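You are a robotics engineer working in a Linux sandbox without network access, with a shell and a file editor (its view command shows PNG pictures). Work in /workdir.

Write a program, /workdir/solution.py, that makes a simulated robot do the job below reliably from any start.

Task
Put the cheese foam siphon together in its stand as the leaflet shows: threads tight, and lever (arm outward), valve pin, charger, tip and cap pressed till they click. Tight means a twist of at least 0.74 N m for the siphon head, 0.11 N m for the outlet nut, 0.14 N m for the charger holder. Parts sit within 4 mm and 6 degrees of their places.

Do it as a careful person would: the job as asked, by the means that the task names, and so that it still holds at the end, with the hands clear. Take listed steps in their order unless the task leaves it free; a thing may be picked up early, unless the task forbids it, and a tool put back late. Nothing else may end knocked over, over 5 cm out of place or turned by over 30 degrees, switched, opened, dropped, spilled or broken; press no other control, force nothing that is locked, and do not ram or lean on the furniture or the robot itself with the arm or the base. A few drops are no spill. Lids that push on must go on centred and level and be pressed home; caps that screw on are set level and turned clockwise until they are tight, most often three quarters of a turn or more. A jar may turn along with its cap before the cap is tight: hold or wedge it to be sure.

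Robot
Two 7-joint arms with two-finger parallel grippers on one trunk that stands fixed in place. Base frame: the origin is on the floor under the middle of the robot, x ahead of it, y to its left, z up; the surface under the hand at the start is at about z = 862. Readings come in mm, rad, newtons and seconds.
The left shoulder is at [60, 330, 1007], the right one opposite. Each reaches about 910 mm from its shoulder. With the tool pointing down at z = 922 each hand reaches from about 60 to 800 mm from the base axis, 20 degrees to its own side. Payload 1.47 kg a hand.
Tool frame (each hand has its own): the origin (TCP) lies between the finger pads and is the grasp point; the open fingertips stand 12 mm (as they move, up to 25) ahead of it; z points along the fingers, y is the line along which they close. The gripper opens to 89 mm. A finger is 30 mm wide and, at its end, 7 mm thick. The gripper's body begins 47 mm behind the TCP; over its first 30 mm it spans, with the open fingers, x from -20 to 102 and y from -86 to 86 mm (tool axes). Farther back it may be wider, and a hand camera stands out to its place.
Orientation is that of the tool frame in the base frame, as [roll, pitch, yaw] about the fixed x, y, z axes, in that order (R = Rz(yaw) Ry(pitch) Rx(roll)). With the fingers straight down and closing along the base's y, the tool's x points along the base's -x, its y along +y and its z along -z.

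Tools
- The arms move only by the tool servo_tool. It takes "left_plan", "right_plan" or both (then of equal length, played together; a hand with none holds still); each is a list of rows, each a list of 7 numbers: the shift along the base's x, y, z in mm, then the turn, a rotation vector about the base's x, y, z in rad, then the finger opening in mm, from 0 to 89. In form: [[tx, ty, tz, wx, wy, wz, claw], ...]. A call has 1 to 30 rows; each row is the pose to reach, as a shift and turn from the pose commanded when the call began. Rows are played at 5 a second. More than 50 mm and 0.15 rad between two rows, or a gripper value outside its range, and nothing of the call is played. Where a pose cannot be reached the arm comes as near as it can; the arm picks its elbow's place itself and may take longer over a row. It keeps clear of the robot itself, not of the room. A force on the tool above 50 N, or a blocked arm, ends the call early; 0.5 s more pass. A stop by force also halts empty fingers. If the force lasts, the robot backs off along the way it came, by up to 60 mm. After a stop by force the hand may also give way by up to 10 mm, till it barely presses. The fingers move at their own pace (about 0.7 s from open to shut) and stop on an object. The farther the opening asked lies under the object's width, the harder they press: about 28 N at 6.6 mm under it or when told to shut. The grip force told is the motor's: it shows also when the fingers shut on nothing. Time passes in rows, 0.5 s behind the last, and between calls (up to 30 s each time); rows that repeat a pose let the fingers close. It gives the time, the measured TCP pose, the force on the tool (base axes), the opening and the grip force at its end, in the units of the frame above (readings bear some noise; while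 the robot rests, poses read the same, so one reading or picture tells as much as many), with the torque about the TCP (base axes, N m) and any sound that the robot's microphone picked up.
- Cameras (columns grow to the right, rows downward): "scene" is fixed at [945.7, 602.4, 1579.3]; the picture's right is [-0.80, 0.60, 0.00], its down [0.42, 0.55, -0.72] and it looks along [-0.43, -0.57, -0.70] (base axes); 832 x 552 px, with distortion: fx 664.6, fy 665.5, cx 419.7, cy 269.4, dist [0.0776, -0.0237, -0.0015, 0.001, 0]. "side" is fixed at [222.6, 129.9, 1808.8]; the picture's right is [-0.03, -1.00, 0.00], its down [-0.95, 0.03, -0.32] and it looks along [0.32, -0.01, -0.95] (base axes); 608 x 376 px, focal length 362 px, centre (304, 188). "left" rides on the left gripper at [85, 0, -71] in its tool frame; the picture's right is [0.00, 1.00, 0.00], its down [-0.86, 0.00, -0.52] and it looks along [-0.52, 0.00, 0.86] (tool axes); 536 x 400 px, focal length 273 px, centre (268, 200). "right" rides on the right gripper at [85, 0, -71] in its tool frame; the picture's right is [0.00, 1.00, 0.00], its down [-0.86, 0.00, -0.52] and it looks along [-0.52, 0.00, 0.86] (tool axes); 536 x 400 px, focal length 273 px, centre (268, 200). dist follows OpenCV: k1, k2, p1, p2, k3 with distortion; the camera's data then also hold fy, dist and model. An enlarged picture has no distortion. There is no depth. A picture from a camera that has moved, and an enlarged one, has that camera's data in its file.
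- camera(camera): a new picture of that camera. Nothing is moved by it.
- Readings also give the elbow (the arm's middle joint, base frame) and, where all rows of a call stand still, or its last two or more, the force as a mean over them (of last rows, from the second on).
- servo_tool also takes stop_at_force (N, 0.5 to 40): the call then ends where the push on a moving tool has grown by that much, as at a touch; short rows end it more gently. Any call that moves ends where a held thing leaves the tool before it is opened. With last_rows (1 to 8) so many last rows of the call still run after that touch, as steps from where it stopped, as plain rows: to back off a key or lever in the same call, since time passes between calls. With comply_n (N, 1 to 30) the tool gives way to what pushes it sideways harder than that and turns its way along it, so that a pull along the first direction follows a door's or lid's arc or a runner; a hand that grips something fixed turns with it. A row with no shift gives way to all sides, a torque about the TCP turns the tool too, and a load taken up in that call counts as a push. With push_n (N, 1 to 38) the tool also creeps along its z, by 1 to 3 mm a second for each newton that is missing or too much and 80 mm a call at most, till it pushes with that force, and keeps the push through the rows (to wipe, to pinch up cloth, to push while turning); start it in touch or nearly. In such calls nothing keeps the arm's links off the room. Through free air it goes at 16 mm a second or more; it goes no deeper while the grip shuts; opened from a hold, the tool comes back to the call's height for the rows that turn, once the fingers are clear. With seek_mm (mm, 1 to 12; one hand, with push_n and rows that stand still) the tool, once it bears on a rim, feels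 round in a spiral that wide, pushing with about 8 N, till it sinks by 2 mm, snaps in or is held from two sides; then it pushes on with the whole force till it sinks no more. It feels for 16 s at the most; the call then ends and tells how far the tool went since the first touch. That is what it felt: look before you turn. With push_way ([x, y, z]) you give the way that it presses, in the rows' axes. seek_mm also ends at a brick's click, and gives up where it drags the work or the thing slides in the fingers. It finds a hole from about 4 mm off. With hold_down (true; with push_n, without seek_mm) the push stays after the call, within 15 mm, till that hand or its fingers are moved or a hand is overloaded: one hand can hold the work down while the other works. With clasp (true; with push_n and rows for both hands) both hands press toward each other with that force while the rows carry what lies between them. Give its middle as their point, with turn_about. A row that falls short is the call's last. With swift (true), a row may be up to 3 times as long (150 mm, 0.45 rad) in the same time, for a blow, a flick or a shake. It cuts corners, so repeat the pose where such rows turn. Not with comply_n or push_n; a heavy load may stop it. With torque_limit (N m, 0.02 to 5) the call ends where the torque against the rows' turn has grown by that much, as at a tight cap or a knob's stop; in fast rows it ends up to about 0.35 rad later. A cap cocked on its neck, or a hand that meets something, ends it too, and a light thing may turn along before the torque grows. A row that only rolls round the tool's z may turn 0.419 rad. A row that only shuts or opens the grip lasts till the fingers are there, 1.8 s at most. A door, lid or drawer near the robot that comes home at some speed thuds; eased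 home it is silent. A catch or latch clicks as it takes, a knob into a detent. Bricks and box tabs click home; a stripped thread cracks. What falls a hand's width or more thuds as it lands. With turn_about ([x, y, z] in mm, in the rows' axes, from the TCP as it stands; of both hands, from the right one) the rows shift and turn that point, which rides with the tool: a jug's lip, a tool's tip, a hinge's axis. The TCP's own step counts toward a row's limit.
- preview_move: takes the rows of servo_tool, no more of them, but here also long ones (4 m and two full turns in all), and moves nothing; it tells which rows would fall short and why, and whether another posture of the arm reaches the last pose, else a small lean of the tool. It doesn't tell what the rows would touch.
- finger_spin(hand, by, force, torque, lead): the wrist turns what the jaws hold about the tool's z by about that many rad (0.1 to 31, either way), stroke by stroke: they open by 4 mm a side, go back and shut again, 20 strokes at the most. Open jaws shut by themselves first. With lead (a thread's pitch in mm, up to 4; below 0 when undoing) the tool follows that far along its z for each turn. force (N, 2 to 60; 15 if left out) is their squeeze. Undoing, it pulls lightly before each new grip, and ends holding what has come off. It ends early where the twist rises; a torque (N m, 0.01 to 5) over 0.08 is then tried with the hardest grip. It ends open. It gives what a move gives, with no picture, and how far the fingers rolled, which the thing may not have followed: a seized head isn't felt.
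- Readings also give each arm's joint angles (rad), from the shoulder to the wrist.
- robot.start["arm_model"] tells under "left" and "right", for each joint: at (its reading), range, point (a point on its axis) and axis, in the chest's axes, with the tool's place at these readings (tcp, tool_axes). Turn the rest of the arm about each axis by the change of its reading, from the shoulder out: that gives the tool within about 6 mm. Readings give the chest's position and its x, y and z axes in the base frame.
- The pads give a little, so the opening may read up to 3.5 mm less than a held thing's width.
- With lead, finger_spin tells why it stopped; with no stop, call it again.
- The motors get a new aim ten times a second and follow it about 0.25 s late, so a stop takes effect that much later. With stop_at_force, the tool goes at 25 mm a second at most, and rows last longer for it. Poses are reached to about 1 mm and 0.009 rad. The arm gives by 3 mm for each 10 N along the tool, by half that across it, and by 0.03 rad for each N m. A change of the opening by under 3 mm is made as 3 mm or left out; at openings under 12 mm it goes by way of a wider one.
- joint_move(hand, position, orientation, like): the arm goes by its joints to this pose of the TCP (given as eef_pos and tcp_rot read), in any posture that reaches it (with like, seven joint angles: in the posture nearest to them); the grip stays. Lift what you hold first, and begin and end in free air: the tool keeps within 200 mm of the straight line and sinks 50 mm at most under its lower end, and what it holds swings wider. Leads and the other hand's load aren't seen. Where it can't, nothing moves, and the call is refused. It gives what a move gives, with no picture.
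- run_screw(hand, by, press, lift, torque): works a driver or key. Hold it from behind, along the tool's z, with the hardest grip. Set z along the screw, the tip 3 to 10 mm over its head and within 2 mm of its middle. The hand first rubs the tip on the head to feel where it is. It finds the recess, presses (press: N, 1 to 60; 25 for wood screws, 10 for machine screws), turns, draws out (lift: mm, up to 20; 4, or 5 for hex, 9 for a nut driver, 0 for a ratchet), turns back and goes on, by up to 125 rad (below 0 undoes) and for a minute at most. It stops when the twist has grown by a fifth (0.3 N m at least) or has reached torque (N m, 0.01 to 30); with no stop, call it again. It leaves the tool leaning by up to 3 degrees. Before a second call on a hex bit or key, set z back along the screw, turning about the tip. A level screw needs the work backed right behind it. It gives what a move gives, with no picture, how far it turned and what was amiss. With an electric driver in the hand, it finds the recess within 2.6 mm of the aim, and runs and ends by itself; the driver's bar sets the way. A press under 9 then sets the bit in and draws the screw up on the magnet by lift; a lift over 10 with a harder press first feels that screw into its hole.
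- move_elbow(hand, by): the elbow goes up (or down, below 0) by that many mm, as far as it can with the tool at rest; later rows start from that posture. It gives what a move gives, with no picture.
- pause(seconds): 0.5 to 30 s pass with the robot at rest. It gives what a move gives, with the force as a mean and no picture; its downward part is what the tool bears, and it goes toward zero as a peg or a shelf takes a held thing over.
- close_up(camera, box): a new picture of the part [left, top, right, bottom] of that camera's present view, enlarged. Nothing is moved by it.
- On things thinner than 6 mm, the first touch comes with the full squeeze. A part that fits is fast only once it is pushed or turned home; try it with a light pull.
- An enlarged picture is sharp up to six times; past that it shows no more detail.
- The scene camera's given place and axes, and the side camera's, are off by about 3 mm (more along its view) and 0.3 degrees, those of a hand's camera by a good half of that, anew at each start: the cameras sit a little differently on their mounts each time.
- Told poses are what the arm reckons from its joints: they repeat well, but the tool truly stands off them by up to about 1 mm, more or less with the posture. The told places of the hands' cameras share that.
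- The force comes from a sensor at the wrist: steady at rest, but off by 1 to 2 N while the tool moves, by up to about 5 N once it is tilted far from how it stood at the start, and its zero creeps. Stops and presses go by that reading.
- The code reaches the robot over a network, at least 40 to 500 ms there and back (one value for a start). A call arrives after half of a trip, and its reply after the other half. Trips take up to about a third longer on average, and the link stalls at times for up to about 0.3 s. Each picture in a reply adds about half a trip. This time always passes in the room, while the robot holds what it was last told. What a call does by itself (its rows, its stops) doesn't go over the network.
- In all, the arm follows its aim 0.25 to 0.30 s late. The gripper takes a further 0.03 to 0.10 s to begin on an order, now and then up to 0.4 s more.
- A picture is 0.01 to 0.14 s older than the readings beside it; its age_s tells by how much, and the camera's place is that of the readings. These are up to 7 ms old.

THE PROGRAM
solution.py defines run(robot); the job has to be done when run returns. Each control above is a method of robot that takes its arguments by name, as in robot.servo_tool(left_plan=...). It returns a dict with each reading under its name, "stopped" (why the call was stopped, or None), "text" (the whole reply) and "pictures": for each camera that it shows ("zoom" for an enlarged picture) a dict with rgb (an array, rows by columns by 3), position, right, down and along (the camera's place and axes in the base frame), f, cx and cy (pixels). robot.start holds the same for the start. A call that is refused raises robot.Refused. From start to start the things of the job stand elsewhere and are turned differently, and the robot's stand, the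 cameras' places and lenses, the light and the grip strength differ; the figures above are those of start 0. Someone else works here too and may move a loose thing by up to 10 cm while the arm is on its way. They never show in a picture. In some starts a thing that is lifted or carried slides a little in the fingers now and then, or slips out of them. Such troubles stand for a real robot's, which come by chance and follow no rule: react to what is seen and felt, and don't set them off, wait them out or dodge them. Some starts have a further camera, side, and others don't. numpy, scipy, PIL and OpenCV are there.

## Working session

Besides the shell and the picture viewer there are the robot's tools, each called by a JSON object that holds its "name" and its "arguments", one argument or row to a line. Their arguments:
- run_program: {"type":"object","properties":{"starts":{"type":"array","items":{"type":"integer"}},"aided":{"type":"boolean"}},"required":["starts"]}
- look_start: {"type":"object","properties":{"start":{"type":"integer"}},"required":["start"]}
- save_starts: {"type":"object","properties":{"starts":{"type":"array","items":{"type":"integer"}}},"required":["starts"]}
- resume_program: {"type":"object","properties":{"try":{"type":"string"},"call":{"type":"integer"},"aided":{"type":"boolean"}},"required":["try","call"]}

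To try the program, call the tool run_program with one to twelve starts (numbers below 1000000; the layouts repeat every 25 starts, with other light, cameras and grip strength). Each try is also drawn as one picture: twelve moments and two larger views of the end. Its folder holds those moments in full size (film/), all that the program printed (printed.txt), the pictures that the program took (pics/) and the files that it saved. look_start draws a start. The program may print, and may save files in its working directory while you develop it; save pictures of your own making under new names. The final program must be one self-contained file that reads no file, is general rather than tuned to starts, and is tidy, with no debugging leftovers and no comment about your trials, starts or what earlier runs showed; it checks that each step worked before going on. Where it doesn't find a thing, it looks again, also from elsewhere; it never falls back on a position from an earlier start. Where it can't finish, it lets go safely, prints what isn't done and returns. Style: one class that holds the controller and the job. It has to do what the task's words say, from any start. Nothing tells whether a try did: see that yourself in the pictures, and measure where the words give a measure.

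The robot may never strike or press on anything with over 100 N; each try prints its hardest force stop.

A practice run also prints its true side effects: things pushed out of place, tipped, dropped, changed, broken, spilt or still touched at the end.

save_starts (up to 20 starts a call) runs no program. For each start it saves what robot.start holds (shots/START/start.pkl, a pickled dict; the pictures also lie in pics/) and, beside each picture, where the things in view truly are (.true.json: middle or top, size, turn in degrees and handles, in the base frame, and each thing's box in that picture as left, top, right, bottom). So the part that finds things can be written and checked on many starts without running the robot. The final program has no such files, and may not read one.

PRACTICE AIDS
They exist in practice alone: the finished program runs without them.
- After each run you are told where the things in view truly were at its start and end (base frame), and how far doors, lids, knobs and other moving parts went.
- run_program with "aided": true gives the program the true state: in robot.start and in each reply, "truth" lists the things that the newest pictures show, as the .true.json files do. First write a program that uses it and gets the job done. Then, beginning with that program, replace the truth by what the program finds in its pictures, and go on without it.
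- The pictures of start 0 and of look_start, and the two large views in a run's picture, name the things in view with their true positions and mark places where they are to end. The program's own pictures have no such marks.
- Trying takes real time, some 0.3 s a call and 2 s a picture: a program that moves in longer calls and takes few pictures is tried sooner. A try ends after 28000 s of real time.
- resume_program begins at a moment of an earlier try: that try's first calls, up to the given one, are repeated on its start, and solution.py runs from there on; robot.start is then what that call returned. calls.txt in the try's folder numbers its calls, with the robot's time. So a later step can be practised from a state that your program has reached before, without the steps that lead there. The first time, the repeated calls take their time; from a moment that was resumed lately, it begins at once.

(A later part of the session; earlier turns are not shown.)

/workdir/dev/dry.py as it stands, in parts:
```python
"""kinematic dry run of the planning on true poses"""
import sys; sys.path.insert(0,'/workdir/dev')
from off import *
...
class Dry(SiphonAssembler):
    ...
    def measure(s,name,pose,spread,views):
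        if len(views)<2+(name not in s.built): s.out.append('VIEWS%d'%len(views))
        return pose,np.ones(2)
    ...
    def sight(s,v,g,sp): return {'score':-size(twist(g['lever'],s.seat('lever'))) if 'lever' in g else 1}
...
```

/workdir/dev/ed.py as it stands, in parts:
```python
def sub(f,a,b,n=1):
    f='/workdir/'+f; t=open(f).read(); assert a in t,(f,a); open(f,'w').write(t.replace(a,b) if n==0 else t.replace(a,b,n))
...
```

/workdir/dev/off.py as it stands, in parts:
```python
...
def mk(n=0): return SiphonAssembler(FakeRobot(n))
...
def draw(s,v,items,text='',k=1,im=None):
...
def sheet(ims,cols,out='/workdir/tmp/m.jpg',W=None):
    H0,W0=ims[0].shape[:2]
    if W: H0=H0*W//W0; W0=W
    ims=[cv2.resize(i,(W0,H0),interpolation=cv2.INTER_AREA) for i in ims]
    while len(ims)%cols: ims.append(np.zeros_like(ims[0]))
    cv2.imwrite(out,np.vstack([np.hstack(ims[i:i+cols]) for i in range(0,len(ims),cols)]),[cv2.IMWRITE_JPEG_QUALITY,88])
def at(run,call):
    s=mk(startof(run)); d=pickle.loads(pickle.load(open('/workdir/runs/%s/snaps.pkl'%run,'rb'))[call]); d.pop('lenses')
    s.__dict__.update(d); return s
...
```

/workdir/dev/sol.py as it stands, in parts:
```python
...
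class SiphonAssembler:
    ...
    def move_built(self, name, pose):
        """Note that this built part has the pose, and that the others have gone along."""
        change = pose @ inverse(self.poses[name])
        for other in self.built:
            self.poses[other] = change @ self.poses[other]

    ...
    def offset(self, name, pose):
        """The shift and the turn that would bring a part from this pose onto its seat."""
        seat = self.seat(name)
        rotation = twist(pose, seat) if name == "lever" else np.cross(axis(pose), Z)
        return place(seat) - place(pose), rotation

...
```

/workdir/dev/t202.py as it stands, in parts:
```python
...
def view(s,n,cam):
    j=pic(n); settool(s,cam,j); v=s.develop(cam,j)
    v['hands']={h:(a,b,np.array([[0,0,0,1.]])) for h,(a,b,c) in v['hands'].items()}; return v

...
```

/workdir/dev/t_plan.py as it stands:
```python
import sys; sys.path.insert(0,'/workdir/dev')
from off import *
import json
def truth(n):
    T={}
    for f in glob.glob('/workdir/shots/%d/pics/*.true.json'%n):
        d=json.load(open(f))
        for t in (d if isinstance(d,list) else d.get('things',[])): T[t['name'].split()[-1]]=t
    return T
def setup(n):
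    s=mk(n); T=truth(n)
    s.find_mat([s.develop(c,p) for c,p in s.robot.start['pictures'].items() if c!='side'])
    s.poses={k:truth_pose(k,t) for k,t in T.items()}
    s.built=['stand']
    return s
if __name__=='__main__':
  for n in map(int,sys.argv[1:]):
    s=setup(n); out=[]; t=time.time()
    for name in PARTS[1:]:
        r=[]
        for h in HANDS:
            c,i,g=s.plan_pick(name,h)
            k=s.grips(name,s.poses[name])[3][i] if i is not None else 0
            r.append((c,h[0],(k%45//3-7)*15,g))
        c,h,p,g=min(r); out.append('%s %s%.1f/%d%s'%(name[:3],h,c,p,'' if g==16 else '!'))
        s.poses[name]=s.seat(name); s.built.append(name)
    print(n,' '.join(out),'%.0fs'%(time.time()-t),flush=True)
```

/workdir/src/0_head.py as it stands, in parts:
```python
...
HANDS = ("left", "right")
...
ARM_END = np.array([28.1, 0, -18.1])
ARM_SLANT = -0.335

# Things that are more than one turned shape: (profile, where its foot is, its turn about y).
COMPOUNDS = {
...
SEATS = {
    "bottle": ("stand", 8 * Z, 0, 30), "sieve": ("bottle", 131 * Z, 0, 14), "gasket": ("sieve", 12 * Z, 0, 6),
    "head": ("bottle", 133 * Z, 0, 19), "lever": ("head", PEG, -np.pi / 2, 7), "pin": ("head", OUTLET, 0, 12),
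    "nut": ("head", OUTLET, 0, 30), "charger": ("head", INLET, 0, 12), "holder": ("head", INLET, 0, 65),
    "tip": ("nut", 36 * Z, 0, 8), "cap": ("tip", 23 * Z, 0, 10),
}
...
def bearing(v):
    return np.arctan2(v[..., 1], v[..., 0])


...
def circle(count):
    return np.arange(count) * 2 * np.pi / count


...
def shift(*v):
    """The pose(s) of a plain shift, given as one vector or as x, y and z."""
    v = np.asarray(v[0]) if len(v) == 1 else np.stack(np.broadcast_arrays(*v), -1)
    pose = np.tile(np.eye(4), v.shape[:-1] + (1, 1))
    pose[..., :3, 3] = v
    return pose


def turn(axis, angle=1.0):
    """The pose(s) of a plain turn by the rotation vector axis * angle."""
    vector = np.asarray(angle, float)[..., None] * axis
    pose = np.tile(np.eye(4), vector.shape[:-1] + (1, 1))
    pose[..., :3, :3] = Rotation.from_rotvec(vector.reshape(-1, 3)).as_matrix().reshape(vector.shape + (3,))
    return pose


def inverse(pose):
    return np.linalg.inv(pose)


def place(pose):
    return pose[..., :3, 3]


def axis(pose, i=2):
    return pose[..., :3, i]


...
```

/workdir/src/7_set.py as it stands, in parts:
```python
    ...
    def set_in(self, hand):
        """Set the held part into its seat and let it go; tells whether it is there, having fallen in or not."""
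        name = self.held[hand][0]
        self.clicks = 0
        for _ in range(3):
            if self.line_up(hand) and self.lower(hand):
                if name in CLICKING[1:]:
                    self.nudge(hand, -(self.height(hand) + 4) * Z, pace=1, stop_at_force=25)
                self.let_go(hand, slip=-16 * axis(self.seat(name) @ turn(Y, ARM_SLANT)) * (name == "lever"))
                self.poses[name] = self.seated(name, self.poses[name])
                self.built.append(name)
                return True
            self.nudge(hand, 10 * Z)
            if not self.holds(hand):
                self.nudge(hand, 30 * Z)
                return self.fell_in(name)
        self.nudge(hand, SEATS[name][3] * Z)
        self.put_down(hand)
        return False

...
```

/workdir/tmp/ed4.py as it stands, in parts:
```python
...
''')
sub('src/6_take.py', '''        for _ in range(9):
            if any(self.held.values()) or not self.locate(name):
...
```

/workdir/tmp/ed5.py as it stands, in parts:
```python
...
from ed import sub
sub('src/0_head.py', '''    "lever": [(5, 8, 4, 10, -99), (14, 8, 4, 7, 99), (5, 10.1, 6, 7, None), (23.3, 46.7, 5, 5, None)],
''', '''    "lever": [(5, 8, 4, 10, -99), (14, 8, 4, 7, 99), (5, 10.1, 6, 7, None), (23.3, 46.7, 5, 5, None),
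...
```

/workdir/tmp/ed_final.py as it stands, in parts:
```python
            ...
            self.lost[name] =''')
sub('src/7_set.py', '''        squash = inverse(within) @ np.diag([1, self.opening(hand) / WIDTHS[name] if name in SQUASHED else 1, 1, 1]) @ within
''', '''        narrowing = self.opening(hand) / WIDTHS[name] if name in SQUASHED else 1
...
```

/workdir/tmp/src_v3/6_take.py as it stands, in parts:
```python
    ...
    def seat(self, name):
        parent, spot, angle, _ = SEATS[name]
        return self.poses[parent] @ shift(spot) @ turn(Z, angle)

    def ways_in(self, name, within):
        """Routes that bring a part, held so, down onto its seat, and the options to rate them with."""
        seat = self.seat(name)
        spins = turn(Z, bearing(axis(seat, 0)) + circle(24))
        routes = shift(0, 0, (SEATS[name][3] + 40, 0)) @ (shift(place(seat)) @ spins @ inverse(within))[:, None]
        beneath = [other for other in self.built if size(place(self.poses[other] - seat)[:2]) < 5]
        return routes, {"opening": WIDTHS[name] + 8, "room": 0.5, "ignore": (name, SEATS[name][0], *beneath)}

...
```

View /workdir/tmp/m.jpg

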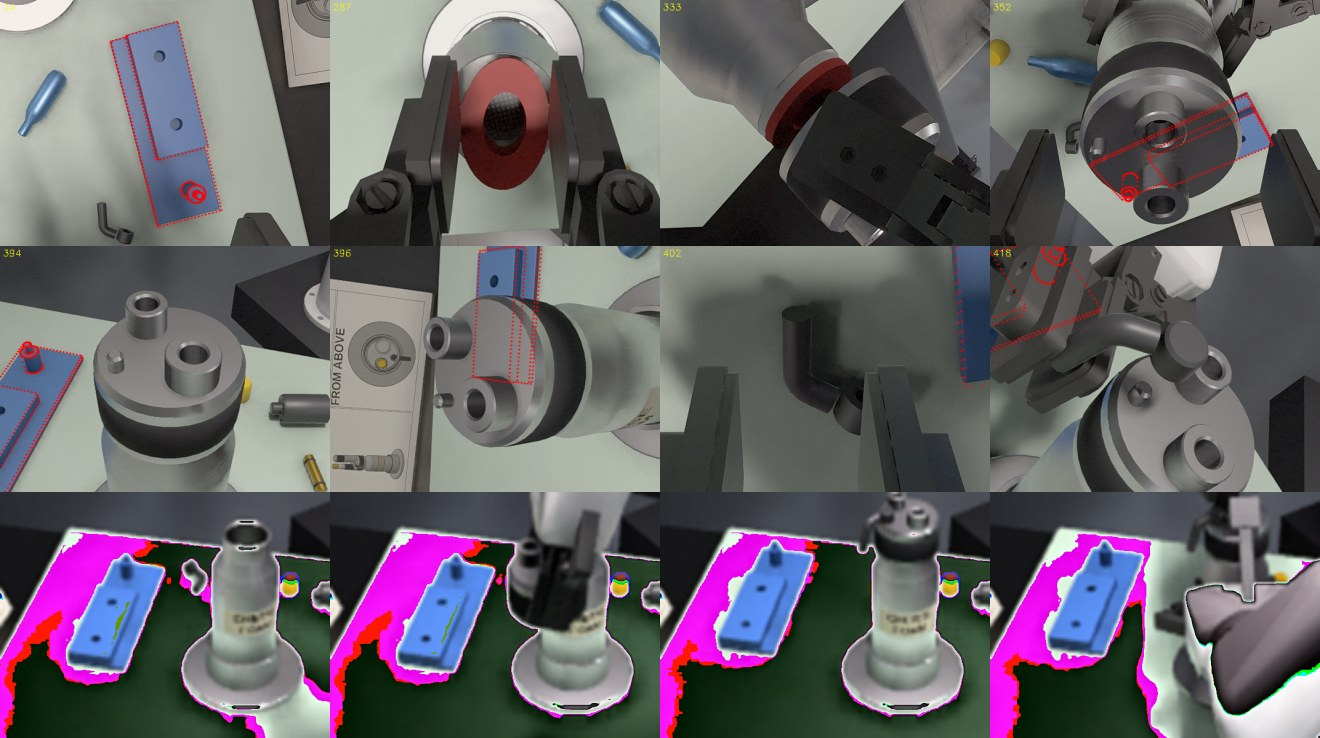

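```bash
cd /workdir; cat > /tmp/e3.py <<'E'
import sys; sys.path.insert(0,'/workdir/dev')
from ed import sub
sub('src/0_head.py',"ARM_SLANT = -0.335\n","ARM_SLANT = -0.335\nOFF_THE_ARM = np.array([5.3, 0, -15.1])\n")
sub('src/6_take.py','''"""Routes that bring a part, held so, down onto its seat, and the options to rate them with."""''',
'''"""Routes that bring a part, held so, down onto its seat and leave it, and the options to rate them with."""''')
sub('src/6_take.py','''        spins = turn(Z, bearing(axis(seat, 0)) + circle(24))
        routes = shift(0, 0, (SEATS[name][3] + 40, 0)) @ (shift(place(seat)) @ spins @ inverse(within))[:, None]
''','''        spins = shift(place(seat)) @ turn(Z, bearing(axis(seat, 0)) + circle(24))
        lowest = shift(OFF_THE_ARM * (name == "lever")) @ inverse(within)
        routes = spins[:, None] @ [shift(0, 0, SEATS[name][3] + 40) @ inverse(within), lowest, lowest @ shift(-45 * Z)]
''')
sub('src/7_set.py','''slip=-16 * axis(self.seat(name) @ turn(Y, ARM_SLANT)) * (name == "lever"))''','''slip=self.seat(name)[:3, :3] @ OFF_THE_ARM * (name == "lever"))''')
E
python3 /tmp/e3.py; dev/mk; awk 'length>120' solution.py; python3 dev/seq.py 035_start212 240 380 | cut -c1-120; cat dev/dryall; (dev/dryall $(seq 0 24) > tmp/dry_v4.txt 2>&1 &)
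```

```text
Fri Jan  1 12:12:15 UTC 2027
SSSSSSSSSSS
#251 474s cam(543,14,1148) p290>(356,-53) JJSJJ
#257 487s cam(576,27,1149) p296>(321,-64) J
#259 490s cam(437,132,1115) p299>(506,-260) JJSJJS
#266 505s cam(522,48,1138) p306>(376,-101) SSSSS
#272 515s cam(419,59,1163) p312>(511,-101) SJJ
#276 523s cam(611,-169,1013) p317>(670,-191) SSSSSJJJJJS
#288 551s cam(368,-20,1106) p330>(743,-77) JJ
#291 558s cam(518,72,1177) p333>(366,-190) JJJ
#295 566s cam(399,72,1176) p337>(547,-184) SSSSSSSJJJJ
#307 590s cam(518,59,1155) p350>(379,-178) J
#309 593s cam(365,32,1156) p352>(579,-147) JJSJJ
#315 607s cam(518,24,1184) p358>(403,-52) SSSSSSJJJJ
#326 630s cam(516,60,1155) p370>(378,-181) JJ
#329 636s cam(365,32,1156) p373>(579,-147) JJSJJ
#335 650s cam(697,-62,1013) p380>(625,-129) SSSSSJJS
#344 667s cam(490,-94,1173) p389>(375,112) JJ
#347 672s cam(537,67,1182) p392>(303,-130) JJ
#350 678s cam(297,-12,1149) p395>(756,-11) SSSSSSSJJSJJ
#363 703s cam(363,8,1204) p409>(550,-35) SSSSSSJJJJ
#374 727s cam(332,-53,1176) p421>(613,48) J
#376 731s cam(424,106,1174) p423>(475,-180) JJSJ
#!/bin/bash
cd /workdir; dev/mk >/dev/null; export OMP_NUM_THREADS=1 OPENBLAS_NUM_THREADS=1
echo "$@" | xargs -n1 -P2 python3 dev/dry.py > tmp/dry.txt 2>&1
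grep -v '^The siphon' tmp/dry.txt | sed 's/| [a-z]* [lr][012]\.[0-9]\/[-0-9]* /./g' | cut -c1-420
```

```bash
cd /workdir; cat > dev/t212.py <<'E'
import sys; sys.path.insert(0,'/workdir/dev')
import t202
from t202 import *
t202.R='035_start212'
s=at('030_start202',296); ims=[]
s.mount=mk(12).mount; s.mount_error={h:np.zeros(3) for h in HANDS}
s.poses={k:s.poses[k] for k in s.built}
for ns in ((350,352),(370,373)):
    s.move_built('head',shift(465,-16,1003)@turn(Z,np.radians(-3)))
    vs=[view(s,n,'left') for n in ns]
    for d in (0,-.07,-.14):
        seen,fit=s.measure('lever',s.seat('lever')@turn(Z,d),np.diag([1,1,3,.05,.05,.08]),vs)
        print(ns,d,fit,*s.offset('lever',seen),np.degrees(bearing(axis(s.poses['head'],0))))
    ims+=[draw(s,v,[('lever',seen,(0,255,0)),('head',s.poses['head'],(0,0,255))],str(n)) for v,n in zip(vs,ns)]
sheet(ims,4,W=400)
E
python3 dev/t212.py; cat tmp/dry.txt | cut -c1-200 | grep -v "^The" | wc -l
```

```text
(350, 352) 0 [0.24 0.33] [-2.22  1.19 -1.69] [-0.1   0.01  0.02] -2.8207860732273295
(350, 352) -0.07 [0.34 0.36] [ 0.4   0.35 -0.75] [-0.09  0.02  0.05] -2.894764473529788
(350, 352) -0.14 [0.36 0.33] [-0.15 -0.3  -1.65] [-0.06 -0.01  0.05] -2.9497296096562486
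(370, 373) 0 [0.13 0.13] [0. 0. 0.] [-0. -0. -0.] -3.0
(370, 373) -0.07 [0.13 0.1 ] [-0.  0.  0.] [-0.    0.    0.07] -2.9999999999999996
(370, 373) -0.14 [0.12 0.09] [ 0. -0. -0.] [-0.    0.    0.14] -2.9999999999999996
24
```

View /workdir/tmp/m.jpg

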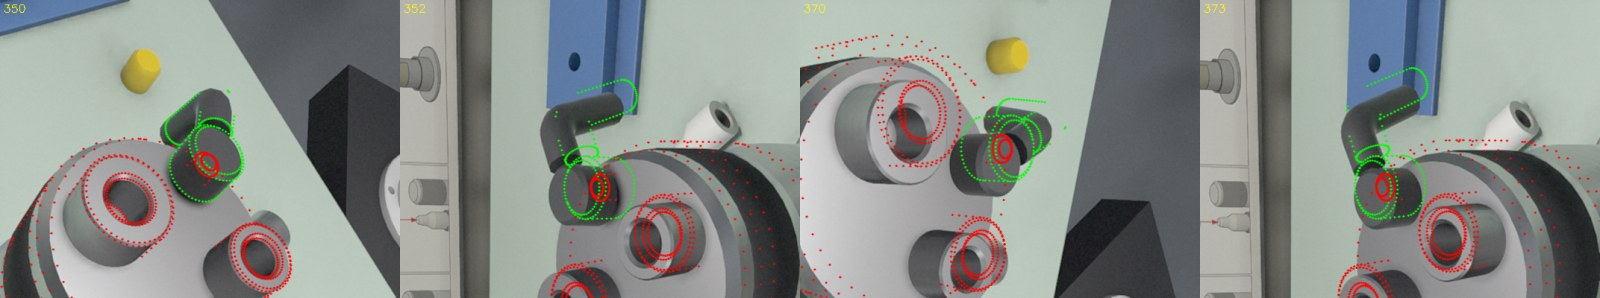

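```bash
cd /workdir; python3 - <<'E'
t=open('dev/t212.py').read()
t=t.replace("    for d in (0,","""    for v in 2*vs:
        g=s.sight(v,{'head':s.poses['head']},np.diag([4,4,4,0,0,0])); v['pose']=shift(place(s.poses['head']-g['pose']))@v['pose']
    for d in (0,""")
open('dev/t212.py','w').write(t)
E
python3 dev/t212.py; cat tmp/dry_v4.txt | cut -c1-190; python3 - <<'E'
import re,glob,numpy as np
for r in sorted(glob.glob('runs/02[2-8]_*')+glob.glob('runs/030*')):
    t=open(r+'/printed.txt').read()
    if '===== pin' not in t or '===== lever' not in t: continue
    h=re.findall(r'truth head .*? yaw (\S+)',t); L=re.findall(r'truth lever .*? yaw (\S+)',t)
    t=t[t.index('===== lever'):t.index('===== pin')]
    m=[round(np.degrees(float(x.split()[2]))) for x in re.findall(r'measure lever \[\d+, \d+\].*?offset \[.*?\] \[(.*?)\]',t)]
    print(r[5:],'meas',m,'true',[int(float(x)) for x in re.findall(r'truth lever .*? yaw (\S+)',t)][-4:],'end',(float(h[-1])-float(L[-1])+180)%360-180)
E
```

```text
(350, 352) 0 [0.62 0.68] [-0.14 -0.36 -1.74] [-0.1   0.01  0.03] -3.0191120456531646
(350, 352) -0.07 [0.62 0.68] [-0.15 -0.36 -1.74] [-0.1   0.01  0.03] -3.0169302104206763
(350, 352) -0.14 [0.62 0.67] [-0.15 -0.36 -1.74] [-0.1   0.01  0.04] -3.006779065485075
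(370, 373) 0 [0.63 0.71] [-0.02  0.01 -0.03] [ 0.   -0.    0.07] -2.605403950800315
(370, 373) -0.07 [0.63 0.71] [-0.04  0.01 -0.03] [0.   0.   0.07] -2.6006111904711107
(370, 373) -0.14 [0.63 0.7 ] [-0.03  0.   -0.03] [0.   0.   0.07] -2.585893121270401
022_start30 meas [-7, -2, -2] true [49, 43, 44, 44] end -2.0
022_start33 meas [-1, -1] true [-3, -3, -3, -3] end -2.0
022_start35 meas [1, 0] true [-111, -112, -112, -112] end 0.0
022_start39 meas [1, 1] true [-155, -156, -155, -155] end 0.0
022_start40 meas [1, 2] true [102, 101, 100, 100] end 2.0
022_start42 meas [1, 1] true [85, 84, 84, 84] end 0.0
022_start43 meas [1, 0] true [66, 66, 67, 67] end 0.0
022_start44 meas [-1, -1] true [97, 98, 99, 99] end -1.0
024_start25 meas [24, 0, -1] true [-64, -63, -63, -63] end -1.0
024_start28 meas [2, 5] true [-121, -124, -125, -125] end 3.0
024_start32 meas [1, 1] true [-124, -124, -125, -125] end 1.0
024_start36 meas [1, 1] true [-7, -9, -8, -8] end 2.0
024_start37 meas [-56, 1, 1] true [20, 18, 19, 19] end 1.0
024_start41 meas [1, 2] true [-55, -56, -57, -57] end 1.0
024_start44 meas [1, 1] true [125, 124, 124, 124] end 1.0
024_start56 meas [2, 2] true [143, 140, 140, 140] end 2.0
027_start24 meas [-3, 7, 3, 5] true [35, 38, 36, 36] end 5.0
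027_start49 meas [-1, 1] true [62, 63, 63, 63] end 1.0
027_start64 meas [0, 0] true [-153, -153, -153, -153] end 0.0
027_start67 meas [-2, -1] true [87, 88, 88, 88] end -1.0
027_start69 meas [-3, 2, 2] true [-161, -167, -167, -167] end 2.0
027_start74 meas [-1, -1] true [41, 41, 41, 41] end -1.0
030_start200 meas [5, -1, -1] true [-72, -65, -65, -65] end -2.0
030_start202 meas [1, 1] true [60, 59, 59, 59] end 1.0
```

```bash
cd /workdir; for i in $(seq 50); do pgrep -f dev/dry.py >/dev/null || break; sleep 10; done; cat tmp/dry_v4.txt | cut -c1-200
```

```text
The lever is pressed home, with a click.
The pin is pressed home, with a click.
The charger is pressed home, with a click.
The tip is pressed home, with a click.
The cap is pressed home, with a click.
1 [491. -41.] ....| lev r4.2/-75 ......calls 461 92s
The lever is pressed home, with a click.
The pin is pressed home, with a click.
The charger is pressed home, with a click.
The tip is pressed home, with a click.
The cap is pressed home, with a click.
0 ...........calls 445 95s
The lever is pressed home, with a click.
The pin is pressed home, with a click.
The charger is pressed home, with a click.
The tip is pressed home, with a click.
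The cap is pressed home, with a click.
2 [518. -85.] ......| nut r3.5/-90 | cha -inf/0! ~cha r1.7/910 ....calls 496 81s
The lever is pressed home, with a click.
The pin is pressed home, with a click.
The charger is pressed home, with a click.
The tip is pressed home, with a click.
The cap is pressed home, with a click.
3 ....| lev r3.8/-75 ......calls 449 112s
The lever is pressed home, with a click.
The pin is pressed home, with a click.
The charger is pressed home, with a click.
The tip is pressed home, with a click.
The cap is pressed home, with a click.
4 ~pin l3.2/90 ...........calls 459 103s
The lever is pressed home, with a click.
The pin is pressed home, with a click.
The charger is pressed home, with a click.
The tip is pressed home, with a click.
The cap is pressed home, with a click.
5 [480. -24.] ....| lev -inf/0! ~lev r4.2/5090 | lev l3.0/90 ......calls 487 101s
The lever is pressed home, with a click.
The pin is pressed home, with a click.
Traceback (most recent call last):
  File "/workdir/dev/soldev.py", line 1219, in look_elsewhere
    found = self.hunt([name], [self.middle(name)])
TypeError: Dry.hunt() takes 2 positional arguments but 3 were given
6 ....| lev r3.9/90 ..| cha -inf/0! ~cha -inf/0! FAIL-make_room | cha -inf/0! ~cha -inf/0! FAIL-make_room | cha -inf/0! ~cha -inf/0! FAIL-make_room | cha -inf/0! ~cha -inf/0! FAIL-make_room | cha -inf
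The lever is pressed home, with a click.
The pin is pressed home, with a click.
The charger is pressed home, with a click.
The tip is pressed home, with a click.
The cap is pressed home, with a click.
7 ....| lev r5.5/-75! ......calls 455 79s
The lever is pressed home, with a click.
The pin is pressed home, with a click.
The charger is pressed home, with a click.
The tip is pressed home, with a click.
The cap is pressed home, with a click.
8 ~cap r1.6/0 [504.  60.] ....| lev -inf/0! ~lev l5.2/2910 .......calls 506 90s
The lever is pressed home, with a click.
The pin is pressed home, with a click.
The charger is pressed home, with a click.
The tip is pressed home, with a click.
The cap is pressed home, with a click.
9 ~nut r2.2/90 [513. -77.] ....| lev r3.7/-90 ....| tip r4.9/-90 .calls 481 97s
The lever is pressed home, with a click.
The pin is pressed home, with a click.
The charger is pressed home, with a click.
The tip is pressed home, with a click.
The cap is pressed home, with a click.
10 .....| pin -inf/0! ~pin r2.1/-90 ......calls 472 82s
The lever is pressed home, with a click.
The pin is pressed home, with a click.
The charger is pressed home, with a click.
The tip is pressed home, with a click.
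The cap is pressed home, with a click.
11 ~bot l2.0/60 ~hol r2.7/1090 [510. -68.] ....| lev r3.1/-90 ......calls 501 110s
The lever is pressed home, with a click.
The pin is pressed home, with a click.
The charger is pressed home, with a click.
The tip is pressed home, with a click.
The cap is pressed home, with a click.
12 ...........calls 465 92s
The lever is pressed home, with a click.
The pin is pressed home, with a click.
The charger is pressed home, with a click.
The tip is pressed home, with a click.
The cap is pressed home, with a click.
13 ...........calls 439 77s
The lever is pressed home, with a click.
The pin is pressed home, with a click.
The charger is pressed home, with a click.
The tip is pressed home, with a click.
The cap is pressed home, with a click.
14 [475. -26.] ....| lev -inf/0! ~lev r3.4/4895 ...| cha l4.1/-90 ...calls 494 99s
The lever is pressed home, with a click.
The pin is pressed home, with a click.
The charger is pressed home, with a click.
The tip is pressed home, with a click.
The cap is pressed home, with a click.
15 ~gas r1.3/0 ~nut r2.0/-90 [504.  70.] ...........calls 495 110s
The lever is pressed home, with a click.
The pin is pressed home, with a click.
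The charger is pressed home, with a click.
The tip is pressed home, with a click.
The cap is pressed home, with a click.
16 ~hea r2.4/-15 [544. 142.] .......| cha r3.3/-105 .| tip l3.4/90 .calls 501 87s
The lever is pressed home, with a click.
The pin is pressed home, with a click.
The charger is pressed home, with a click.
The tip is pressed home, with a click.
The cap is pressed home, with a click.
17 ~hol r1.8/90 ~tip r2.0/-90 ~cap r2.2/0 [445. -75.] ....| lev -inf/0! ~lev l7.2/4895 .......calls 525 105s
The lever is pressed home, with a click.
The pin is pressed home, with a click.
The charger is pressed home, with a click.
The tip is pressed home, with a click.
The cap is pressed home, with a click.
18 ~cap r1.3/0 [468.  12.] ....| lev -inf/0! ~lev l5.6/4895 .....| tip r6.2/90 ~tip r1.9/-90 ..calls 520 112s
The lever is pressed home, with a click.
The pin is pressed home, with a click.
The charger is pressed home, with a click.
The tip is pressed home, with a click.
The cap is pressed home, with a click.
19 ...........calls 460 90s
The lever is pressed home, with a click.
The pin is pressed home, with a click.
The charger is pressed home, with a click.
The tip is pressed home, with a click.
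The cap is pressed home, with a click.
20 ~cha r1.9/90 [497. -47.] ....| lev r3.1/-90 ......calls 514 113s
The lever is pressed home, with a click.
The pin is pressed home, with a click.
The charger is pressed home, with a click.
The tip is pressed home, with a click.
The cap is pressed home, with a click.
21 [486. -33.] ....| lev l4.8/90 ......calls 490 105s
The lever is pressed home, with a click.
The pin is pressed home, with a click.
The charger is pressed home, with a click.
The tip is pressed home, with a click.
The cap is pressed home, with a click.
22 ....| lev r6.5/-90 ~lev r2.4/-90 .....| tip r7.3/90 ~tip r1.6/-90 ..calls 491 97s
The lever is pressed home, with a click.
The pin is pressed home, with a click.
The charger is pressed home, with a click.
The tip is pressed home, with a click.
The cap is pressed home, with a click.
23 ....| lev r3.0/75 ..| cha l5.3/-105! ...calls 474 86s
The lever is pressed home, with a click.
The pin is pressed home, with a click.
The charger is pressed home, with a click.
The tip is pressed home, with a click.
The cap is pressed home, with a click.
24 ~lev r6.4/4090 .....| pin -inf/0! ~pin l2.3/-90 ....| tip l3.2/90 .calls 475 110s
```

```bash
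cd /workdir; sed -i "s/grep -v '^The siphon'/grep -v '^The '/" dev/dryall; dev/mk; cp solution.py tmp/final_v4.py; rm -rf tmp/src_v4; cp -r src tmp/src_v4
```

```text
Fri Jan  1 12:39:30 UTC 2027
```

{"name": "run_program", "arguments": {
  "starts": [215,216,217,218,219,220,221,231]
}}

```text
start 215: the program ran to its end; ended at 1443 s after 785 calls; force stops 0; side effects: none; picture: runs/036_start215/film.png
truly, at the start (base frame, mm): siphon stand middle [694.0, 209.0, 881.0], turned 2.0 degrees; siphon bottle middle [813.0, 92.0, 934.0], turned -77.0 degrees; neck sieve middle [539.0, -39.0, 871.0], turned 59.0 degrees; head gasket middle [551.0, 84.0, 867.0], turned -136.0 degrees; siphon head middle [632.0, 17.0, 884.0], turned -77.0 degrees; siphon lever middle [282.0, -63.0, 874.0], turned -70.0 degrees; brass valve pin middle [376.0, -22.0, 866.0], turned 86.0 degrees; outlet nut middle [509.0, 33.0, 873.0], turned 155.0 degrees; gas charger middle [332.0, -71.0, 871.0], turned -99.0 degrees; charger holder middle [466.0, -72.0, 875.0], turned -46.0 degrees; foam tip middle [387.0, -121.0, 871.0], turned 127.0 degrees; tip cap middle [755.0, -7.0, 871.0], turned -167.0 degrees; small drying block middle [476.0, -193.0, 878.0], turned -135.0 degrees
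truly, at the end (base frame, mm): siphon stand middle [443.0, 93.0, 881.0], turned 2.0 degrees; siphon bottle middle [442.0, 92.0, 942.0], turned -117.0 degrees; neck sieve middle [442.0, 92.0, 1010.0], turned 79.0 degrees; head gasket middle [441.0, 92.0, 1018.0], turned -117.0 degrees; siphon head middle [442.0, 92.0, 1025.0], turned 123.0 degrees; siphon lever middle [472.0, 108.0, 1031.0], turned 122.0 degrees; brass valve pin middle [452.0, 78.0, 1050.0], turned -90.0 degrees; outlet nut middle [452.0, 78.0, 1057.0], turned -171.0 degrees; gas charger middle [434.0, 105.0, 1067.0], turned -68.0 degrees; charger holder middle [434.0, 105.0, 1074.0], turned 97.0 degrees; foam tip middle [452.0, 78.0, 1088.0], turned -59.0 degrees; tip cap middle [452.0, 78.0, 1104.0], turned -176.0 degrees; small drying block middle [476.0, -193.0, 878.0], turned -135.0 degrees
The head is tight at 0.94 N m.
The lever is pressed home, with a click.
The pin is pressed home, with a click.
The nut is tight at 0.20 N m.
The charger is pressed home, with a click.
The holder is tight at 0.25 N m.
The tip is pressed home, with a click.
The cap is pressed home, with a click.
The siphon is put together.

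start 216: the program ran to its end; ended at 1553 s after 737 calls; force stops 0; side effects: none; picture: runs/036_start216/film.png
truly, at the start (base frame, mm): siphon stand middle [615.0, 202.0, 881.0], turned 4.0 degrees; siphon bottle middle [743.0, 222.0, 934.0], turned 161.0 degrees; neck sieve middle [705.0, -61.0, 871.0], turned -149.0 degrees; head gasket middle [618.0, -12.0, 867.0], turned -113.0 degrees; siphon head middle [479.0, 189.0, 884.0], turned 148.0 degrees; siphon lever middle [587.0, -91.0, 868.0], turned 58.0 degrees; brass valve pin middle [526.0, 15.0, 866.0], turned 58.0 degrees; outlet nut middle [539.0, -340.0, 873.0], turned -48.0 degrees; gas charger middle [811.0, -283.0, 871.0], turned 122.0 degrees; charger holder middle [587.0, -267.0, 875.0], turned -21.0 degrees; foam tip middle [682.0, 22.0, 871.0], turned 136.0 degrees; tip cap middle [510.0, -76.0, 871.0], turned 1.0 degrees
truly, at the end (base frame, mm): siphon stand middle [506.0, 58.0, 881.0], turned 4.0 degrees; siphon bottle middle [506.0, 58.0, 942.0], turned 88.0 degrees; neck sieve middle [507.0, 58.0, 1010.0], turned -161.0 degrees; head gasket middle [507.0, 58.0, 1018.0], turned -123.0 degrees; siphon head middle [506.0, 58.0, 1025.0], turned -77.0 degrees; siphon lever middle [473.0, 53.0, 1031.0], turned -76.0 degrees; brass valve pin middle [502.0, 75.0, 1050.0], turned -74.0 degrees; outlet nut middle [502.0, 75.0, 1057.0], turned -160.0 degrees; gas charger middle [510.0, 43.0, 1067.0], turned -94.0 degrees; charger holder middle [510.0, 43.0, 1074.0], turned -71.0 degrees; foam tip middle [502.0, 75.0, 1088.0], turned 88.0 degrees; tip cap middle [502.0, 75.0, 1104.0], turned -90.0 degrees
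The head is tight at 0.99 N m.
The lever is pressed home, with a click.
The pin is pressed home, with a click.
The nut is tight at 0.19 N m.
The charger is pressed home, with a click.
The holder is tight at 0.23 N m.
The tip is pressed home, with a click.
The cap is pressed home, with a click.
The siphon is put together.

start 217: the program ran to its end; ended at 1458 s after 772 calls; force stops 0; side effects: none; picture: runs/036_start217/film.png
truly, at the start (base frame, mm): siphon stand middle [671.0, 95.0, 881.0], turned -130.0 degrees; siphon bottle middle [833.0, 157.0, 934.0], turned 92.0 degrees; neck sieve middle [460.0, 56.0, 871.0], turned 106.0 degrees; head gasket middle [655.0, 296.0, 867.0], turned 99.0 degrees; siphon head middle [770.0, 263.0, 884.0], turned -43.0 degrees; siphon lever middle [816.0, 58.0, 868.0], turned -50.0 degrees; brass valve pin middle [314.0, -59.0, 866.0], turned -18.0 degrees; outlet nut middle [595.0, 220.0, 873.0], turned -60.0 degrees; gas charger middle [501.0, -223.0, 876.0], turned -21.0 degrees; charger holder middle [427.0, -80.0, 875.0], turned -34.0 degrees; foam tip middle [569.0, 58.0, 871.0], turned 55.0 degrees; tip cap middle [634.0, -8.0, 871.0], turned -83.0 degrees; small drying block middle [554.0, -161.0, 878.0], turned -127.0 degrees
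truly, at the end (base frame, mm): siphon stand middle [478.0, 24.0, 881.0], turned -130.0 degrees; siphon bottle middle [479.0, 23.0, 942.0], turned 25.0 degrees; neck sieve middle [479.0, 22.0, 1010.0], turned 65.0 degrees; head gasket middle [479.0, 22.0, 1018.0], turned 46.0 degrees; siphon head middle [479.0, 23.0, 1025.0], turned 76.0 degrees; siphon lever middle [511.0, 13.0, 1031.0], turned 78.0 degrees; brass valve pin middle [475.0, 7.0, 1050.0], turned -97.0 degrees; outlet nut middle [475.0, 7.0, 1057.0], turned -28.0 degrees; gas charger middle [482.0, 38.0, 1067.0], turned -94.0 degrees; charger holder middle [483.0, 38.0, 1074.0], turned 80.0 degrees; foam tip middle [475.0, 7.0, 1088.0], turned -69.0 degrees; tip cap middle [475.0, 7.0, 1104.0], turned -112.0 degrees
The bottle has slipped from the fingers.
The head is tight at 1.04 N m.
The lever is pressed home, with a click.
The pin is pressed home, with a click.
The nut is tight at 0.21 N m.
The charger is pressed home, with a click.
The holder is tight at 0.25 N m.
The tip is pressed home, with a click.
The cap is pressed home, with a click.
The siphon is put together.

start 218: the program ran to its end; ended at 1361 s after 717 calls; force stops 0; side effects: none; picture: runs/036_start218/film.png
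truly, at the start (base frame, mm): siphon stand middle [537.0, -18.0, 881.0], turned -94.0 degrees; siphon bottle middle [430.0, 227.0, 934.0], turned -11.0 degrees; neck sieve middle [553.0, 118.0, 871.0], turned -81.0 degrees; head gasket middle [474.0, 117.0, 867.0], turned -37.0 degrees; siphon head middle [616.0, 224.0, 884.0], turned -59.0 degrees; siphon lever middle [748.0, 6.0, 856.0], turned -37.0 degrees; brass valve pin middle [520.0, -112.0, 866.0], turned 47.0 degrees; outlet nut middle [448.0, -250.0, 873.0], turned -148.0 degrees; gas charger middle [451.0, -116.0, 871.0], turned -175.0 degrees; charger holder middle [663.0, 12.0, 875.0], turned -20.0 degrees; foam tip middle [686.0, -292.0, 871.0], turned 155.0 degrees; tip cap middle [435.0, -39.0, 871.0], turned 145.0 degrees; small drying block middle [623.0, -200.0, 878.0], turned -90.0 degrees
truly, at the end (base frame, mm): siphon stand middle [490.0, 32.0, 881.0], turned -94.0 degrees; siphon bottle middle [489.0, 31.0, 942.0], turned -14.0 degrees; neck sieve middle [488.0, 31.0, 1010.0], turned -93.0 degrees; head gasket middle [489.0, 32.0, 1018.0], turned -37.0 degrees; siphon head middle [489.0, 31.0, 1025.0], turned 90.0 degrees; siphon lever middle [522.0, 28.0, 1031.0], turned 88.0 degrees; brass valve pin middle [489.0, 14.0, 1050.0], turned -104.0 degrees; outlet nut middle [489.0, 14.0, 1057.0], turned 176.0 degrees; gas charger middle [489.0, 46.0, 1067.0], turned 87.0 degrees; charger holder middle [489.0, 46.0, 1074.0], turned -98.0 degrees; foam tip middle [489.0, 14.0, 1088.0], turned -88.0 degrees; tip cap middle [489.0, 14.0, 1104.0], turned 161.0 degrees
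The head is tight at 0.94 N m.
The lever is pressed home, with a click.
The pin is pressed home, with a click.
The nut is tight at 0.18 N m.
The charger is pressed home, with a click.
The holder is tight at 0.24 N m.
The tip is pressed home, with a click.
The cap is pressed home, with a click.
The siphon is put together.

start 219: the program ran to its end; ended at 1522 s after 822 calls; force stops 0; side effects: none; picture: runs/036_start219/film.png
truly, at the start (base frame, mm): siphon stand middle [513.0, -29.0, 881.0], turned -137.0 degrees; siphon bottle middle [615.0, -105.0, 934.0], turned -2.0 degrees; neck sieve middle [602.0, 93.0, 871.0], turned 43.0 degrees; head gasket middle [523.0, 146.0, 867.0], turned -81.0 degrees; siphon head middle [671.0, 46.0, 884.0], turned 9.0 degrees; siphon lever middle [370.0, -230.0, 870.0], turned 45.0 degrees; brass valve pin middle [350.0, -143.0, 866.0], turned 93.0 degrees; outlet nut middle [414.0, 87.0, 873.0], turned -37.0 degrees; gas charger middle [559.0, -188.0, 871.0], turned 17.0 degrees; charger holder middle [285.0, -142.0, 875.0], turned -44.0 degrees; foam tip middle [433.0, -83.0, 871.0], turned -25.0 degrees; tip cap middle [374.0, -12.0, 871.0], turned 37.0 degrees; small drying block middle [427.0, -202.0, 878.0], turned -132.0 degrees
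truly, at the end (base frame, mm): siphon stand middle [483.0, 29.0, 881.0], turned -138.0 degrees; siphon bottle middle [483.0, 29.0, 942.0], turned 93.0 degrees; neck sieve middle [482.0, 30.0, 1010.0], turned 93.0 degrees; head gasket middle [483.0, 29.0, 1018.0], turned -34.0 degrees; siphon head middle [483.0, 29.0, 1025.0], turned -119.0 degrees; siphon lever middle [455.0, 48.0, 1031.0], turned -120.0 degrees; brass valve pin middle [491.0, 44.0, 1050.0], turned -65.0 degrees; outlet nut middle [491.0, 44.0, 1057.0], turned -40.0 degrees; gas charger middle [475.0, 16.0, 1067.0], turned -108.0 degrees; charger holder middle [475.0, 16.0, 1074.0], turned -100.0 degrees; foam tip middle [491.0, 44.0, 1088.0], turned 59.0 degrees; tip cap middle [491.0, 44.0, 1104.0], turned -50.0 degrees; small drying block middle [429.0, -204.0, 878.0], turned -130.0 degrees
The head is tight at 0.97 N m.
The lever is pressed home, with a click.
The pin is pressed home, with a click.
The nut is tight at 0.20 N m.
The charger is pressed home, with a click.
The holder is tight at 0.21 N m.
The tip is pressed home, with a click.
The cap is pressed home, with a click.
The siphon is put together.

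start 220: the program ran to its end; ended at 1253 s after 741 calls; force stops 0; side effects: none; picture: runs/036_start220/film.png
truly, at the start (base frame, mm): siphon stand middle [618.0, -32.0, 881.0], turned -27.0 degrees; siphon bottle middle [662.0, 175.0, 934.0], turned -53.0 degrees; neck sieve middle [771.0, 175.0, 871.0], turned -42.0 degrees; head gasket middle [558.0, 84.0, 867.0], turned -52.0 degrees; siphon head middle [622.0, 263.0, 884.0], turned 69.0 degrees; siphon lever middle [287.0, -175.0, 868.0], turned -88.0 degrees; brass valve pin middle [314.0, -112.0, 866.0], turned 124.0 degrees; outlet nut middle [237.0, -62.0, 873.0], turned 95.0 degrees; gas charger middle [407.0, -30.0, 871.0], turned -41.0 degrees; charger holder middle [363.0, -69.0, 875.0], turned -23.0 degrees; foam tip middle [442.0, 97.0, 871.0], turned -85.0 degrees; tip cap middle [470.0, 28.0, 871.0], turned -20.0 degrees; small drying block middle [476.0, -193.0, 878.0], turned -135.0 degrees
truly, at the end (base frame, mm): siphon stand middle [500.0, -44.0, 881.0], turned -27.0 degrees; siphon bottle middle [500.0, -44.0, 942.0], turned 41.0 degrees; neck sieve middle [500.0, -44.0, 1010.0], turned -9.0 degrees; head gasket middle [500.0, -43.0, 1018.0], turned -17.0 degrees; siphon head middle [500.0, -44.0, 1025.0], turned -77.0 degrees; siphon lever middle [466.0, -49.0, 1031.0], turned -76.0 degrees; brass valve pin middle [496.0, -28.0, 1050.0], turned -59.0 degrees; outlet nut middle [496.0, -28.0, 1057.0], turned 167.0 degrees; gas charger middle [503.0, -59.0, 1067.0], turned -68.0 degrees; charger holder middle [503.0, -59.0, 1074.0], turned -71.0 degrees; foam tip middle [496.0, -28.0, 1088.0], turned 102.0 degrees; tip cap middle [496.0, -28.0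, 1104.0], turned -23.0 degrees; small drying block middle [476.0, -193.0, 878.0], turned -135.0 degrees
The head is tight at 1.01 N m.
The lever is pressed home, with a click.
The pin is pressed home, with a click.
The nut is tight at 0.18 N m.
The charger is pressed home, with a click.
The holder is tight at 0.25 N m.
The tip is pressed home, with a click.
The cap is pressed home, with a click.
The siphon is put together.

start 221: the program ran to its end; ended at 1002 s after 681 calls; force stops 0; side effects: siphon gasket on the floor; siphon lever on the floor; siphon valve on the floor; siphon nut on the floor; siphon charger on the floor; picture: runs/036_start221/film.png
truly, at the start (base frame, mm): siphon stand middle [507.0, -14.0, 881.0], turned -98.0 degrees; siphon bottle middle [656.0, -68.0, 934.0], turned -100.0 degrees; neck sieve middle [728.0, 47.0, 871.0], turned -36.0 degrees; head gasket middle [700.0, 145.0, 867.0], turned 167.0 degrees; siphon head middle [584.0, 156.0, 884.0], turned -94.0 degrees; siphon lever middle [277.0, -214.0, 868.0], turned 178.0 degrees; brass valve pin middle [362.0, 33.0, 866.0], turned -134.0 degrees; outlet nut middle [351.0, -49.0, 873.0], turned 61.0 degrees; gas charger middle [354.0, -260.0, 876.0], turned 129.0 degrees; charger holder middle [549.0, -169.0, 875.0], turned 129.0 degrees; foam tip middle [381.0, -134.0, 871.0], turned 149.0 degrees; tip cap middle [486.0, 133.0, 871.0], turned -1.0 degrees; small drying block middle [438.0, -235.0, 878.0], turned -142.0 degrees
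truly, at the end (base frame, mm): siphon stand middle [484.0, -32.0, 881.0], turned -95.0 degrees; siphon bottle middle [162.0, 339.0, 30.0], turned -144.0 degrees; neck sieve middle [122.0, 393.0, 30.0], turned -144.0 degrees; head gasket middle [117.0, 400.0, 31.0], turned 36.0 degrees; siphon head middle [114.0, 406.0, 30.0], turned -145.0 degrees; siphon lever middle [88.0, 394.0, 12.0], turned -145.0 degrees; brass valve pin middle [106.0, 431.0, 15.0], turned 33.0 degrees; outlet nut middle [102.0, 437.0, 15.0], turned 36.0 degrees; gas charger middle [1017.0, 1459.0, 9.0], turned -142.0 degrees; charger holder middle [549.0, -169.0, 875.0], turned 129.0 degrees; foam tip middle [381.0, -134.0, 871.0], turned 149.0 degrees; tip cap middle [486.0, 133.0, 871.0], turned -1.0 degrees; small drying block middle [438.0, -235.0, 878.0], turned -142.0 degrees
The head is tight at 0.94 N m.
The lever is pressed home, with a click.
The pin is pressed home, with a click.
The nut is tight at 0.19 N m.
Not fitted: charger, holder, tip, cap

start 231: the program ran to its end; ended at 1202 s after 699 calls; force stops 0; side effects: none; picture: runs/036_start231/film.png
truly, at the start (base frame, mm): siphon stand middle [445.0, 1.0, 881.0], turned -31.0 degrees; siphon bottle middle [732.0, -44.0, 934.0], turned -9.0 degrees; neck sieve middle [669.0, -139.0, 871.0], turned -133.0 degrees; head gasket middle [525.0, -85.0, 867.0], turned 46.0 degrees; siphon head middle [667.0, 37.0, 884.0], turned -17.0 degrees; siphon lever middle [624.0, -107.0, 868.0], turned -151.0 degrees; brass valve pin middle [557.0, -52.0, 866.0], turned 143.0 degrees; outlet nut middle [625.0, -223.0, 873.0], turned -78.0 degrees; gas charger middle [642.0, -342.0, 859.0], turned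 -42.0 degrees; charger holder middle [430.0, -204.0, 875.0], turned 112.0 degrees; foam tip middle [350.0, -203.0, 871.0], turned 137.0 degrees; tip cap middle [605.0, -25.0, 871.0], turned -54.0 degrees; small drying block middle [476.0, -264.0, 878.0], turned -135.0 degrees
truly, at the end (base frame, mm): siphon stand middle [445.0, 1.0, 881.0], turned -31.0 degrees; siphon bottle middle [446.0, 1.0, 942.0], turned 28.0 degrees; neck sieve middle [447.0, 1.0, 1010.0], turned -123.0 degrees; head gasket middle [446.0, 2.0, 1018.0], turned 50.0 degrees; siphon head middle [446.0, 1.0, 1025.0], turned 140.0 degrees; siphon lever middle [470.0, 25.0, 1031.0], turned 142.0 degrees; brass valve pin middle [459.0, -10.0, 1050.0], turned -69.0 degrees; outlet nut middle [459.0, -10.0, 1057.0], turned -174.0 degrees; gas charger middle [435.0, 11.0, 1067.0], turned -153.0 degrees; charger holder middle [435.0, 11.0, 1074.0], turned -32.0 degrees; foam tip middle [459.0, -10.0, 1088.0], turned -55.0 degrees; tip cap middle [459.0, -10.0, 1104.0], turned -125.0 degrees; small drying block middle [476.0, -264.0, 878.0], turned -135.0 degrees
The head is tight at 0.94 N m.
The lever is pressed home, with a click.
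The pin is pressed home, with a click.
The nut is tight at 0.21 N m.
The charger is pressed home, with a click.
The holder is tight at 0.22 N m.
The tip is pressed home, with a click.
The cap is pressed home, with a click.
The siphon is put together.
```

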